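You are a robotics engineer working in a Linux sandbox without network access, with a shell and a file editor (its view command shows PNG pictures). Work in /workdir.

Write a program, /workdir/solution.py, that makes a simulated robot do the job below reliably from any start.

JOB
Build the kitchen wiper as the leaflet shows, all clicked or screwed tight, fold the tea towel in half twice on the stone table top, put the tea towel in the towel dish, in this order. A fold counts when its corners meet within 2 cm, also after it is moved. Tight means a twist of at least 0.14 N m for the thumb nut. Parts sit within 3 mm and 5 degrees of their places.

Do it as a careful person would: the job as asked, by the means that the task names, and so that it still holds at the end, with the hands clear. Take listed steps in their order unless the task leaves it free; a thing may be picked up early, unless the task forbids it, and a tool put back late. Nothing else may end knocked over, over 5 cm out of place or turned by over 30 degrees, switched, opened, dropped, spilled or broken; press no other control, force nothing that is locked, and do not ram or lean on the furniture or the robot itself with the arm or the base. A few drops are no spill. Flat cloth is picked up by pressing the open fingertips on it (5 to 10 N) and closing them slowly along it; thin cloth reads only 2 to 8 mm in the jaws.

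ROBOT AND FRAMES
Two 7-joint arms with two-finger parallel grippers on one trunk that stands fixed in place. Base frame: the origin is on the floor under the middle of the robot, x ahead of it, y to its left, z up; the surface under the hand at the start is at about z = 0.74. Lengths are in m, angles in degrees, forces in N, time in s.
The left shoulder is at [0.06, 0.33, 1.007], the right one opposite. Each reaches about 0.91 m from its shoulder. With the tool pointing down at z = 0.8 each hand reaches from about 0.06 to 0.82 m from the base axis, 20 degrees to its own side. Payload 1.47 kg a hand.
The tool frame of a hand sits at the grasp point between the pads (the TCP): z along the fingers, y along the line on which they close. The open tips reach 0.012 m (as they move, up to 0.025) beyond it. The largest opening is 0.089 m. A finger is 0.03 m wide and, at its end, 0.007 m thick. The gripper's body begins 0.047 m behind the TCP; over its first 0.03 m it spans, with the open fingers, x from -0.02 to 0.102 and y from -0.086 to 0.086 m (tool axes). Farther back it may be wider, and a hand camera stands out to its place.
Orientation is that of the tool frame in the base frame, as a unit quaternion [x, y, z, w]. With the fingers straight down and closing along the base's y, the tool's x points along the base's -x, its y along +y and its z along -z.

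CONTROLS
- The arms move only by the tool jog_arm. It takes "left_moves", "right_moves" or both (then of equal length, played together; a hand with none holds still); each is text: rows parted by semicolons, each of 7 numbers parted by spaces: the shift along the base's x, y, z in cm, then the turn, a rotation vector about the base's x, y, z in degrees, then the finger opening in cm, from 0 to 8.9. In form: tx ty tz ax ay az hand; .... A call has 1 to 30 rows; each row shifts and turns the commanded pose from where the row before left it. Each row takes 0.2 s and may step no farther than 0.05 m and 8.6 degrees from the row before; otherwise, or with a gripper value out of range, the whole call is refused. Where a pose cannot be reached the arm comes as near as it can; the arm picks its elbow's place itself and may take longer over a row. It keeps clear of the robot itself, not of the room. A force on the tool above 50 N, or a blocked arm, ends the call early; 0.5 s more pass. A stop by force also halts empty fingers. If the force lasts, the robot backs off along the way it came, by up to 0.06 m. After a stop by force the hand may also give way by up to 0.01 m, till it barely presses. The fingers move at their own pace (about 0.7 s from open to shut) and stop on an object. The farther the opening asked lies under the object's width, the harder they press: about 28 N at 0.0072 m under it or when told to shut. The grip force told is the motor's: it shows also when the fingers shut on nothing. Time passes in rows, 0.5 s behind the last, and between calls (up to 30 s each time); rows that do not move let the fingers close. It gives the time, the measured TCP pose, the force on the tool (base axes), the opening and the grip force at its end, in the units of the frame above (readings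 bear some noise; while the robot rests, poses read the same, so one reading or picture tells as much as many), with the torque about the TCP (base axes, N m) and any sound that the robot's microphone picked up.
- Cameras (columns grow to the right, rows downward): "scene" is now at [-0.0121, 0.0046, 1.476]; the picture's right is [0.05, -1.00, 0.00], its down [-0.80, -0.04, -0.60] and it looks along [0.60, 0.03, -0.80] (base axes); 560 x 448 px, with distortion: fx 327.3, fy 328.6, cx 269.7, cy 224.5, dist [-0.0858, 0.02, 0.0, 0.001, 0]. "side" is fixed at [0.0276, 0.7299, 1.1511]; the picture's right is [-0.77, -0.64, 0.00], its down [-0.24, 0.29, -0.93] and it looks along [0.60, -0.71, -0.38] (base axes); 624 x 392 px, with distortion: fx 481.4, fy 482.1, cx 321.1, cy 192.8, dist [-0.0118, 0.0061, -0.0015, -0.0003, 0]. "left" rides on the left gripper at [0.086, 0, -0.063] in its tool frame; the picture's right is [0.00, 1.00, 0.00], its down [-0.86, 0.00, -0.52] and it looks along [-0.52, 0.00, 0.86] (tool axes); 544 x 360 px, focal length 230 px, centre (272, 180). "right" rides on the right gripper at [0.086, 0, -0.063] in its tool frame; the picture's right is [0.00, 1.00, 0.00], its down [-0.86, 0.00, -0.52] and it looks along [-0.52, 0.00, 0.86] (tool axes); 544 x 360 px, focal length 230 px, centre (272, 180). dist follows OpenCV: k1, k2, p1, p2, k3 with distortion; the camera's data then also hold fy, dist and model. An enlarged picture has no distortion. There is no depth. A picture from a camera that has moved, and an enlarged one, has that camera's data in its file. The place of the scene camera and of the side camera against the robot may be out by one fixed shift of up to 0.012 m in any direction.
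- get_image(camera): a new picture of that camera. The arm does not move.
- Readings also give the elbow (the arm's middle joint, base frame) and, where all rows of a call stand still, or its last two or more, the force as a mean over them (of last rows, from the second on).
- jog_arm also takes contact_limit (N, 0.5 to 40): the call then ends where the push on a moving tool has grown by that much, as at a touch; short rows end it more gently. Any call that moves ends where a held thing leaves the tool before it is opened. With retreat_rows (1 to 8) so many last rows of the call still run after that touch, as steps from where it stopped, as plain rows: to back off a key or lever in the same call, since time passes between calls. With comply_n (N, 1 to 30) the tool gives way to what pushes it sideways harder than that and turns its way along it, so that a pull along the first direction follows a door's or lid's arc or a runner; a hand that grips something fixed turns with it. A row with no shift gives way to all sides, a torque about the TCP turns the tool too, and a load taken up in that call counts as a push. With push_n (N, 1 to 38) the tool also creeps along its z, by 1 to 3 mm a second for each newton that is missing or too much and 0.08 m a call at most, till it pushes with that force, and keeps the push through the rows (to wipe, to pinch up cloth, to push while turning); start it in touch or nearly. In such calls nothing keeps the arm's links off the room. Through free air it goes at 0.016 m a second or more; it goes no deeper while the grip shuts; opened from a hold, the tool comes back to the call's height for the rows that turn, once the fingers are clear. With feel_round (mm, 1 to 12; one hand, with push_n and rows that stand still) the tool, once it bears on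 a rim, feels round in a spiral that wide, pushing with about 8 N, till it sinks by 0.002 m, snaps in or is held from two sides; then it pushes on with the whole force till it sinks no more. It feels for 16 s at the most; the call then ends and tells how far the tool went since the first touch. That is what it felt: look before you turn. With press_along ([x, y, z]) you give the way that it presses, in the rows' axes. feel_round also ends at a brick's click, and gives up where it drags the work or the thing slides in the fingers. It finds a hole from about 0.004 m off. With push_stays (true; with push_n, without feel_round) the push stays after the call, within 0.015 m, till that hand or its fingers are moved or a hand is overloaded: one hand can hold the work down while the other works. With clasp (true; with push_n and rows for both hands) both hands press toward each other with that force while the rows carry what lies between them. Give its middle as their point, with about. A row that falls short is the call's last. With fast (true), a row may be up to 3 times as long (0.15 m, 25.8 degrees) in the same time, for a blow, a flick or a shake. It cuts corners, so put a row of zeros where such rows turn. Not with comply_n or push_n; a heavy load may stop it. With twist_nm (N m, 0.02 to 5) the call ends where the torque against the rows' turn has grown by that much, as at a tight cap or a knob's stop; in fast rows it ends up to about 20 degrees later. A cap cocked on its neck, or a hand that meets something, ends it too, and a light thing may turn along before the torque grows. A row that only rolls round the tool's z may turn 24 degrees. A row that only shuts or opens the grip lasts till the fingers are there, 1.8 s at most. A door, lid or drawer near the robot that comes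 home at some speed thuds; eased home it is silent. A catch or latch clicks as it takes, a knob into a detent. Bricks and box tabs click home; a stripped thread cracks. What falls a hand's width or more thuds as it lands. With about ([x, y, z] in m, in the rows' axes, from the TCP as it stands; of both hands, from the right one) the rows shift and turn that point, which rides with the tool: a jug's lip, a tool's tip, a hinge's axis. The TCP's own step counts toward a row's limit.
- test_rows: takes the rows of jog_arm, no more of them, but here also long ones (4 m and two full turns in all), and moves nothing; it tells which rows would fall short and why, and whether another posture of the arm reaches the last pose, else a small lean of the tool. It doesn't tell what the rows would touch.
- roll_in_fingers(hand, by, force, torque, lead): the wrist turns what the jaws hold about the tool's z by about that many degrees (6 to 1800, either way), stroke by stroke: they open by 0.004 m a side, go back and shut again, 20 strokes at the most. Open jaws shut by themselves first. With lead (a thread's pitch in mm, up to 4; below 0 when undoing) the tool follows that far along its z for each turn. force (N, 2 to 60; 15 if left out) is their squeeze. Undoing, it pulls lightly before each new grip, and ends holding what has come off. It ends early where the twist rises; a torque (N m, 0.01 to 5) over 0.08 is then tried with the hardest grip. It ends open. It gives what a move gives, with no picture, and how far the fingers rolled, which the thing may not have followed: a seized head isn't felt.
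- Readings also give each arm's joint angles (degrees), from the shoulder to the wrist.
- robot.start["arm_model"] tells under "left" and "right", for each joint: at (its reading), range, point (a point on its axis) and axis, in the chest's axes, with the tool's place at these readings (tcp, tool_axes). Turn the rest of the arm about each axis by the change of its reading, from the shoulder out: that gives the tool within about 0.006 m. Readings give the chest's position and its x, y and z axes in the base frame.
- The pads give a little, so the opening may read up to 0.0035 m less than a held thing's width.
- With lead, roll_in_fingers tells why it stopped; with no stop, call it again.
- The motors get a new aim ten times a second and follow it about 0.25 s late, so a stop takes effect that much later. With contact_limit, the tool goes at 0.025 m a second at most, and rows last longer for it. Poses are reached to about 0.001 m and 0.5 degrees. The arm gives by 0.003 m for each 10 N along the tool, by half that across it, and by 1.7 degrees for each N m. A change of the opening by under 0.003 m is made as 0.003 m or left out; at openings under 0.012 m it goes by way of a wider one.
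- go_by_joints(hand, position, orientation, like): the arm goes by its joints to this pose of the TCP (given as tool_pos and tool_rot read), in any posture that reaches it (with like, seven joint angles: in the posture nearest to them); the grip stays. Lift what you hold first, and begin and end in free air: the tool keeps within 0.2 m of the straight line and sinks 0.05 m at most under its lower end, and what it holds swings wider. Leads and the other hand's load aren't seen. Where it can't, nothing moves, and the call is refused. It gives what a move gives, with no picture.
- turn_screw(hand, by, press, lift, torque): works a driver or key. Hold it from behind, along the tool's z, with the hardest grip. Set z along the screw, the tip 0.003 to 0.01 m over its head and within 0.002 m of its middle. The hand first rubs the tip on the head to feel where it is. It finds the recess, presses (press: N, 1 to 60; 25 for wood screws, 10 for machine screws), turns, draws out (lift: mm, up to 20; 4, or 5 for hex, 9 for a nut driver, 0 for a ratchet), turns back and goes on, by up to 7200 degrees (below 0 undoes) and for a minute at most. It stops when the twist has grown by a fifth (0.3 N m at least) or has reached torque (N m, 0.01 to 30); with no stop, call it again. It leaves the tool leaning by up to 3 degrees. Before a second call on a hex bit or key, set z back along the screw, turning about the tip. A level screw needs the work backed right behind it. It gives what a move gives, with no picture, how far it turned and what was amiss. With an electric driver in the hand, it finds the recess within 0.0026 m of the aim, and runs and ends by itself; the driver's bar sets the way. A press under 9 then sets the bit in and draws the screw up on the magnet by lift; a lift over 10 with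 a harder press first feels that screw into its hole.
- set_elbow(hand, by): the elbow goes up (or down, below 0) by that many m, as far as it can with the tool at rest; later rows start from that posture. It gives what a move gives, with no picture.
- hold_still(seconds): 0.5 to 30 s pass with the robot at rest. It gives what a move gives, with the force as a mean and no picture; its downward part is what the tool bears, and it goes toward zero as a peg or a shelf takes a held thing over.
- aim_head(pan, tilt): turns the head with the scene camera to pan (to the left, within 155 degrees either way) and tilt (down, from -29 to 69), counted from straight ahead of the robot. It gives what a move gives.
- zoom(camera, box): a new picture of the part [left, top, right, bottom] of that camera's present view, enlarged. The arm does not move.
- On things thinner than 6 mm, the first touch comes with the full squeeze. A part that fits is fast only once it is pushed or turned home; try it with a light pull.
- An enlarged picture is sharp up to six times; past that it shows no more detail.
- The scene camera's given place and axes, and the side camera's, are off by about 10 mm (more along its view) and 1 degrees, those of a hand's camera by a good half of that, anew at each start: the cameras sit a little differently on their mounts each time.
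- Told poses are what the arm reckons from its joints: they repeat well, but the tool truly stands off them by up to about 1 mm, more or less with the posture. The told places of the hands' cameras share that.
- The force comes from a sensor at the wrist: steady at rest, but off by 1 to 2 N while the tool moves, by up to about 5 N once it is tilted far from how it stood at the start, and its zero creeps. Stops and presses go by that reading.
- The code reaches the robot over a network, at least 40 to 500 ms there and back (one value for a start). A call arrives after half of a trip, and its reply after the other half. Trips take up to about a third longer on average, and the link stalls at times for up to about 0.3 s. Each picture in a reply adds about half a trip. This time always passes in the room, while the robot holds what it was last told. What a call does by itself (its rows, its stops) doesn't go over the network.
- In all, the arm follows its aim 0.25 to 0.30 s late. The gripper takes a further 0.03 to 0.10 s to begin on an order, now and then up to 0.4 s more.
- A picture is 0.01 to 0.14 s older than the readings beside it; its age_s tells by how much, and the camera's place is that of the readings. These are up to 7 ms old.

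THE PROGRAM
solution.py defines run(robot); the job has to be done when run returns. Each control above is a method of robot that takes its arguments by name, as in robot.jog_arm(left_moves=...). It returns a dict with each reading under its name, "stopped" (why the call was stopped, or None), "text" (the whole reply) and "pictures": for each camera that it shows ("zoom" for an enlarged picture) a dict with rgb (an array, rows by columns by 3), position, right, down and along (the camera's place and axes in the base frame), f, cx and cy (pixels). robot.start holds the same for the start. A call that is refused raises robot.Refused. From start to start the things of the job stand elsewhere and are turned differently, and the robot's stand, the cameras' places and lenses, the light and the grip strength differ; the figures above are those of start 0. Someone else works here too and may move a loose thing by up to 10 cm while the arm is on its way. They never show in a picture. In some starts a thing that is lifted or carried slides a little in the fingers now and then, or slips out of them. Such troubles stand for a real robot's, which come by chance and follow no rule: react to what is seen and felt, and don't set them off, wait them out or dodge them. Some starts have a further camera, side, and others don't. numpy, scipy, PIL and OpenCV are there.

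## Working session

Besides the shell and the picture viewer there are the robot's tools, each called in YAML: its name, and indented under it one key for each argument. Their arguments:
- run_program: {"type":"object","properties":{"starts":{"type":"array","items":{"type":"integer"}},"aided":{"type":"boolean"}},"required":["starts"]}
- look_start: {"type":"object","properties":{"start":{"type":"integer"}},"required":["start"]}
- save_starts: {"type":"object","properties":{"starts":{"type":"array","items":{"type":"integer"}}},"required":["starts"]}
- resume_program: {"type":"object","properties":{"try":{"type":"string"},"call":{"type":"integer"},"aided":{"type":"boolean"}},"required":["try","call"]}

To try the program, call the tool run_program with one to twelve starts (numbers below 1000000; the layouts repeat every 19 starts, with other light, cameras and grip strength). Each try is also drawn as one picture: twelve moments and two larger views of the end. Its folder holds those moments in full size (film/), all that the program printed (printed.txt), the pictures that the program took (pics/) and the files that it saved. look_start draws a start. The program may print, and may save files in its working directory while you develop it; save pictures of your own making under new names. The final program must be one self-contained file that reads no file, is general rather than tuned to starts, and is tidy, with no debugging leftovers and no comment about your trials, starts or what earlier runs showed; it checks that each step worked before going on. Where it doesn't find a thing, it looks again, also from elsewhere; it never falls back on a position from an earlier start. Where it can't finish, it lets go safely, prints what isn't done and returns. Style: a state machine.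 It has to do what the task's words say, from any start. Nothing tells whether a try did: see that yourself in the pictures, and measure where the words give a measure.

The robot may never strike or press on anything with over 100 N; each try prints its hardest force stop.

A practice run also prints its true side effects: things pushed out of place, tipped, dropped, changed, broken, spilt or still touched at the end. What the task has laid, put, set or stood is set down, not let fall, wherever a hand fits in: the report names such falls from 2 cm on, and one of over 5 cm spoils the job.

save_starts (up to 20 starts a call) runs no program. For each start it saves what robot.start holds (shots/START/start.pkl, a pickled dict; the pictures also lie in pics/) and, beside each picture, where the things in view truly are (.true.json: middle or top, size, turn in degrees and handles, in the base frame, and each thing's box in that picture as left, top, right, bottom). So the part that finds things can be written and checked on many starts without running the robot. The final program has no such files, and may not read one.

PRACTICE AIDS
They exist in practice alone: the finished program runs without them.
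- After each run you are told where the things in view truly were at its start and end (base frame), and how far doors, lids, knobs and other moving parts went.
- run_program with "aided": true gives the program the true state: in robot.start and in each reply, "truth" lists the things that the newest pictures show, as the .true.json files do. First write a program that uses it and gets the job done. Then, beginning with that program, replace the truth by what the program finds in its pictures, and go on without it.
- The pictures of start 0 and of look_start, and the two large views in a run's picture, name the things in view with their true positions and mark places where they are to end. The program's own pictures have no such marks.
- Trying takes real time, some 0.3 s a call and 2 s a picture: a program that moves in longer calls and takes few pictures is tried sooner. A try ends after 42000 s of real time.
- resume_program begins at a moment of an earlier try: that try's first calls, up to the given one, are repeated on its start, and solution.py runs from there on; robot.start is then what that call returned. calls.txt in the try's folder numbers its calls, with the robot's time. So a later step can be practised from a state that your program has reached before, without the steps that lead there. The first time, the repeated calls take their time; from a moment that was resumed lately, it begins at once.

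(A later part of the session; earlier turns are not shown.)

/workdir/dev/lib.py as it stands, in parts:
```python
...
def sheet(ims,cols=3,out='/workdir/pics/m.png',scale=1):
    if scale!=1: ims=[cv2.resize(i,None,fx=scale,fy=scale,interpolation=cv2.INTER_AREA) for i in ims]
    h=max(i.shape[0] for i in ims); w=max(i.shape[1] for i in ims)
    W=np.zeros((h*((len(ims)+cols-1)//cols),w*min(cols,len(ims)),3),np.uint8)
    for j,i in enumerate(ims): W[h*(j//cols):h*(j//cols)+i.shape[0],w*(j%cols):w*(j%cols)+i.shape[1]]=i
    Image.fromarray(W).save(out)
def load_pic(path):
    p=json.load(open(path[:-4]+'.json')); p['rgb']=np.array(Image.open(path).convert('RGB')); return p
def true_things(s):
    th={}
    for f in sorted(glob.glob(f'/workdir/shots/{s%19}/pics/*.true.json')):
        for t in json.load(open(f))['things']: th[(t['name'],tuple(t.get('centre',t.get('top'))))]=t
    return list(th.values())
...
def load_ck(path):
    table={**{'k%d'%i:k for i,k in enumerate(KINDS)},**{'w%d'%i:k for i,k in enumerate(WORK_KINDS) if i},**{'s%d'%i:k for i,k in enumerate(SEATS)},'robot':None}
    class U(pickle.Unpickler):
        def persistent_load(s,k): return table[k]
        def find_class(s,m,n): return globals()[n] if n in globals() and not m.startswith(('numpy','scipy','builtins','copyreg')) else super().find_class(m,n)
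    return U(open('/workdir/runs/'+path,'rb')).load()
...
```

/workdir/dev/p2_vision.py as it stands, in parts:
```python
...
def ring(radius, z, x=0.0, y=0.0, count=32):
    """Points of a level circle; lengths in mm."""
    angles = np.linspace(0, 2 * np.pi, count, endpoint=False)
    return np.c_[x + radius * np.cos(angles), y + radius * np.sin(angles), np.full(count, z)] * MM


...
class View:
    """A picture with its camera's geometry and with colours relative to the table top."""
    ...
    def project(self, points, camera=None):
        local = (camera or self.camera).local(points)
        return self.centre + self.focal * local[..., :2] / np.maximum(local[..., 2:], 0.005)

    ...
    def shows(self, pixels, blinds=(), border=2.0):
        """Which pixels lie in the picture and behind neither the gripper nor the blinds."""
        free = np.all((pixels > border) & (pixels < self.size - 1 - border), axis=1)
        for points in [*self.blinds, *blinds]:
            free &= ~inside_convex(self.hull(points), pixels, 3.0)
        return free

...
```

View /workdir/pics/m.png

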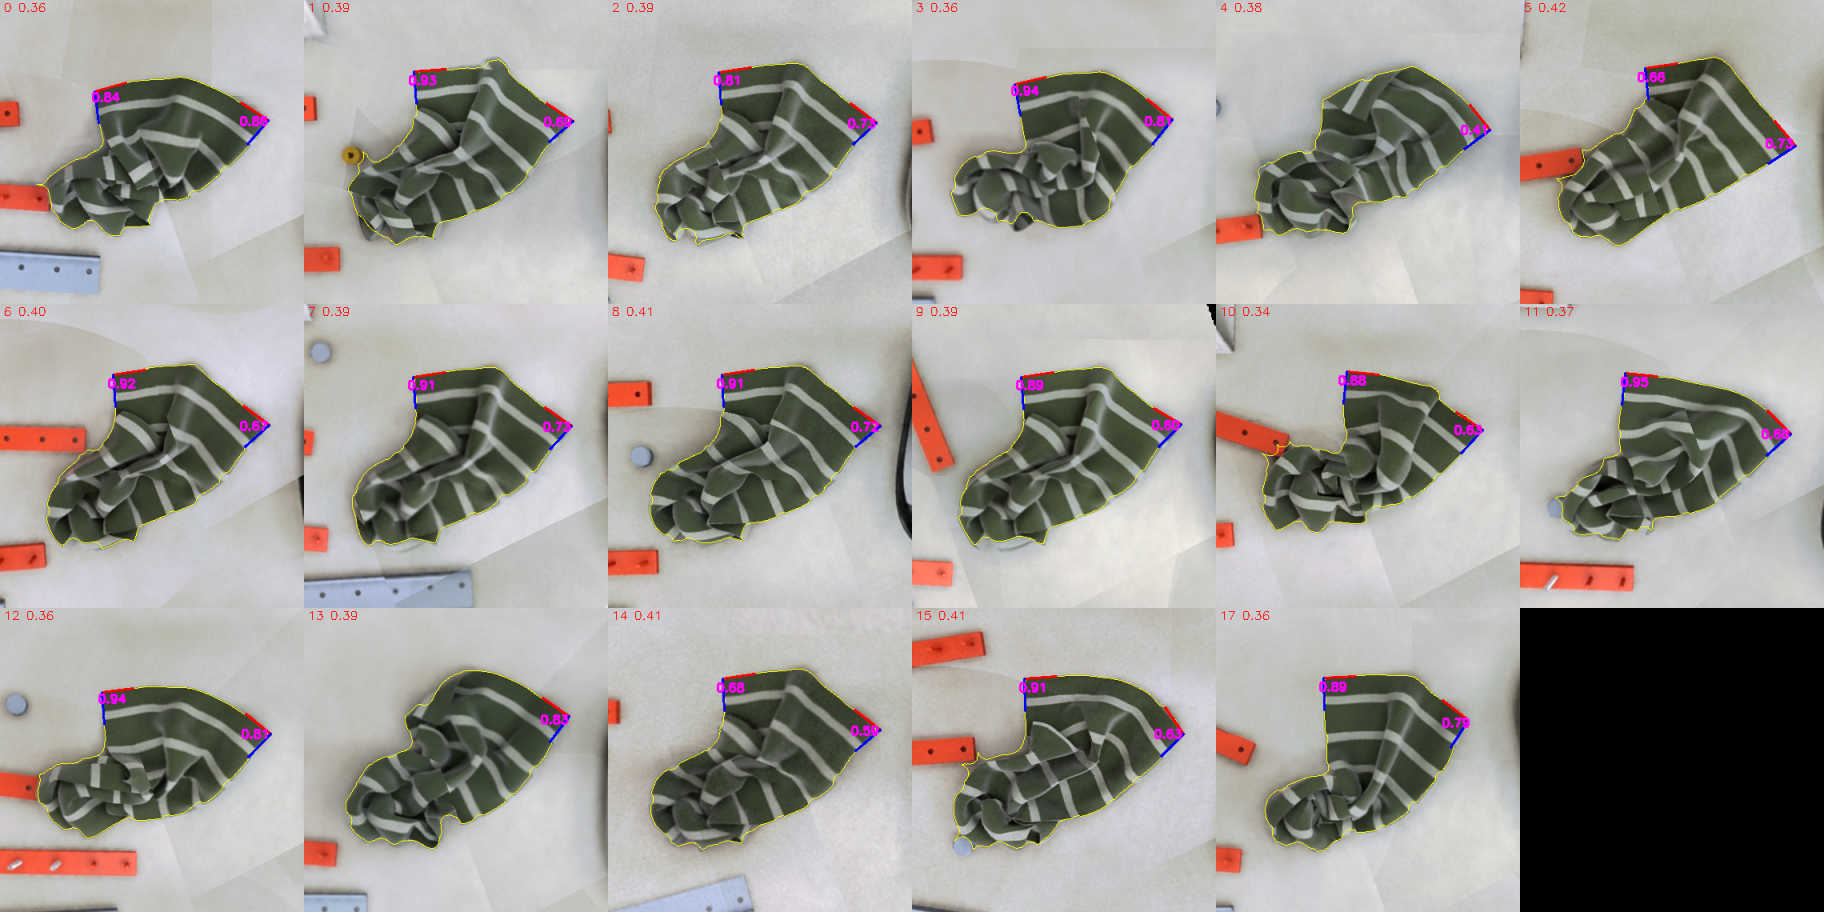

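```bash
cd /workdir/dev && python3 - <<'E'
from lib import *
print([t for t in true_things(6) if 'dish' in t['name']])
ims=[]
for s in (6,12):
    j=load_ck(sorted(glob.glob(f'/workdir/runs/025_start{s}/ck*.pkl'))[0][len('/workdir/runs/'):]); err=j.hands.eyes[j.body.right].error
    d=[t for t in true_things(s) if 'dish' in t['name']][0]; m=np.array(d['top'])
    for f in sorted(glob.glob(f'/workdir/runs/025_start{s}/pics/0[3-6]*_zoom.png')):
        p=load_pic(f); v=View(p,err,0.089)
        if p['position'][1]<-0.1 and v.shows(v.project(m+ring(130,0))).mean()>0.9:
            u=v.project(m+ring(190,0)); a=np.clip(u.min(axis=0),0,None).astype(int); b=u.max(axis=0).astype(int)
            ims.append(np.clip((v.colour[a[1]:b[1],a[0]:b[0]])**0.6*200,0,255).astype(np.uint8))
sheet(ims[:4],4)
E
```

```text
[{'name': 'towel dish', 'top': [0.483, -0.445, 0.744], 'size': [0.164, 0.23], 'yaw': -84.0}]
```

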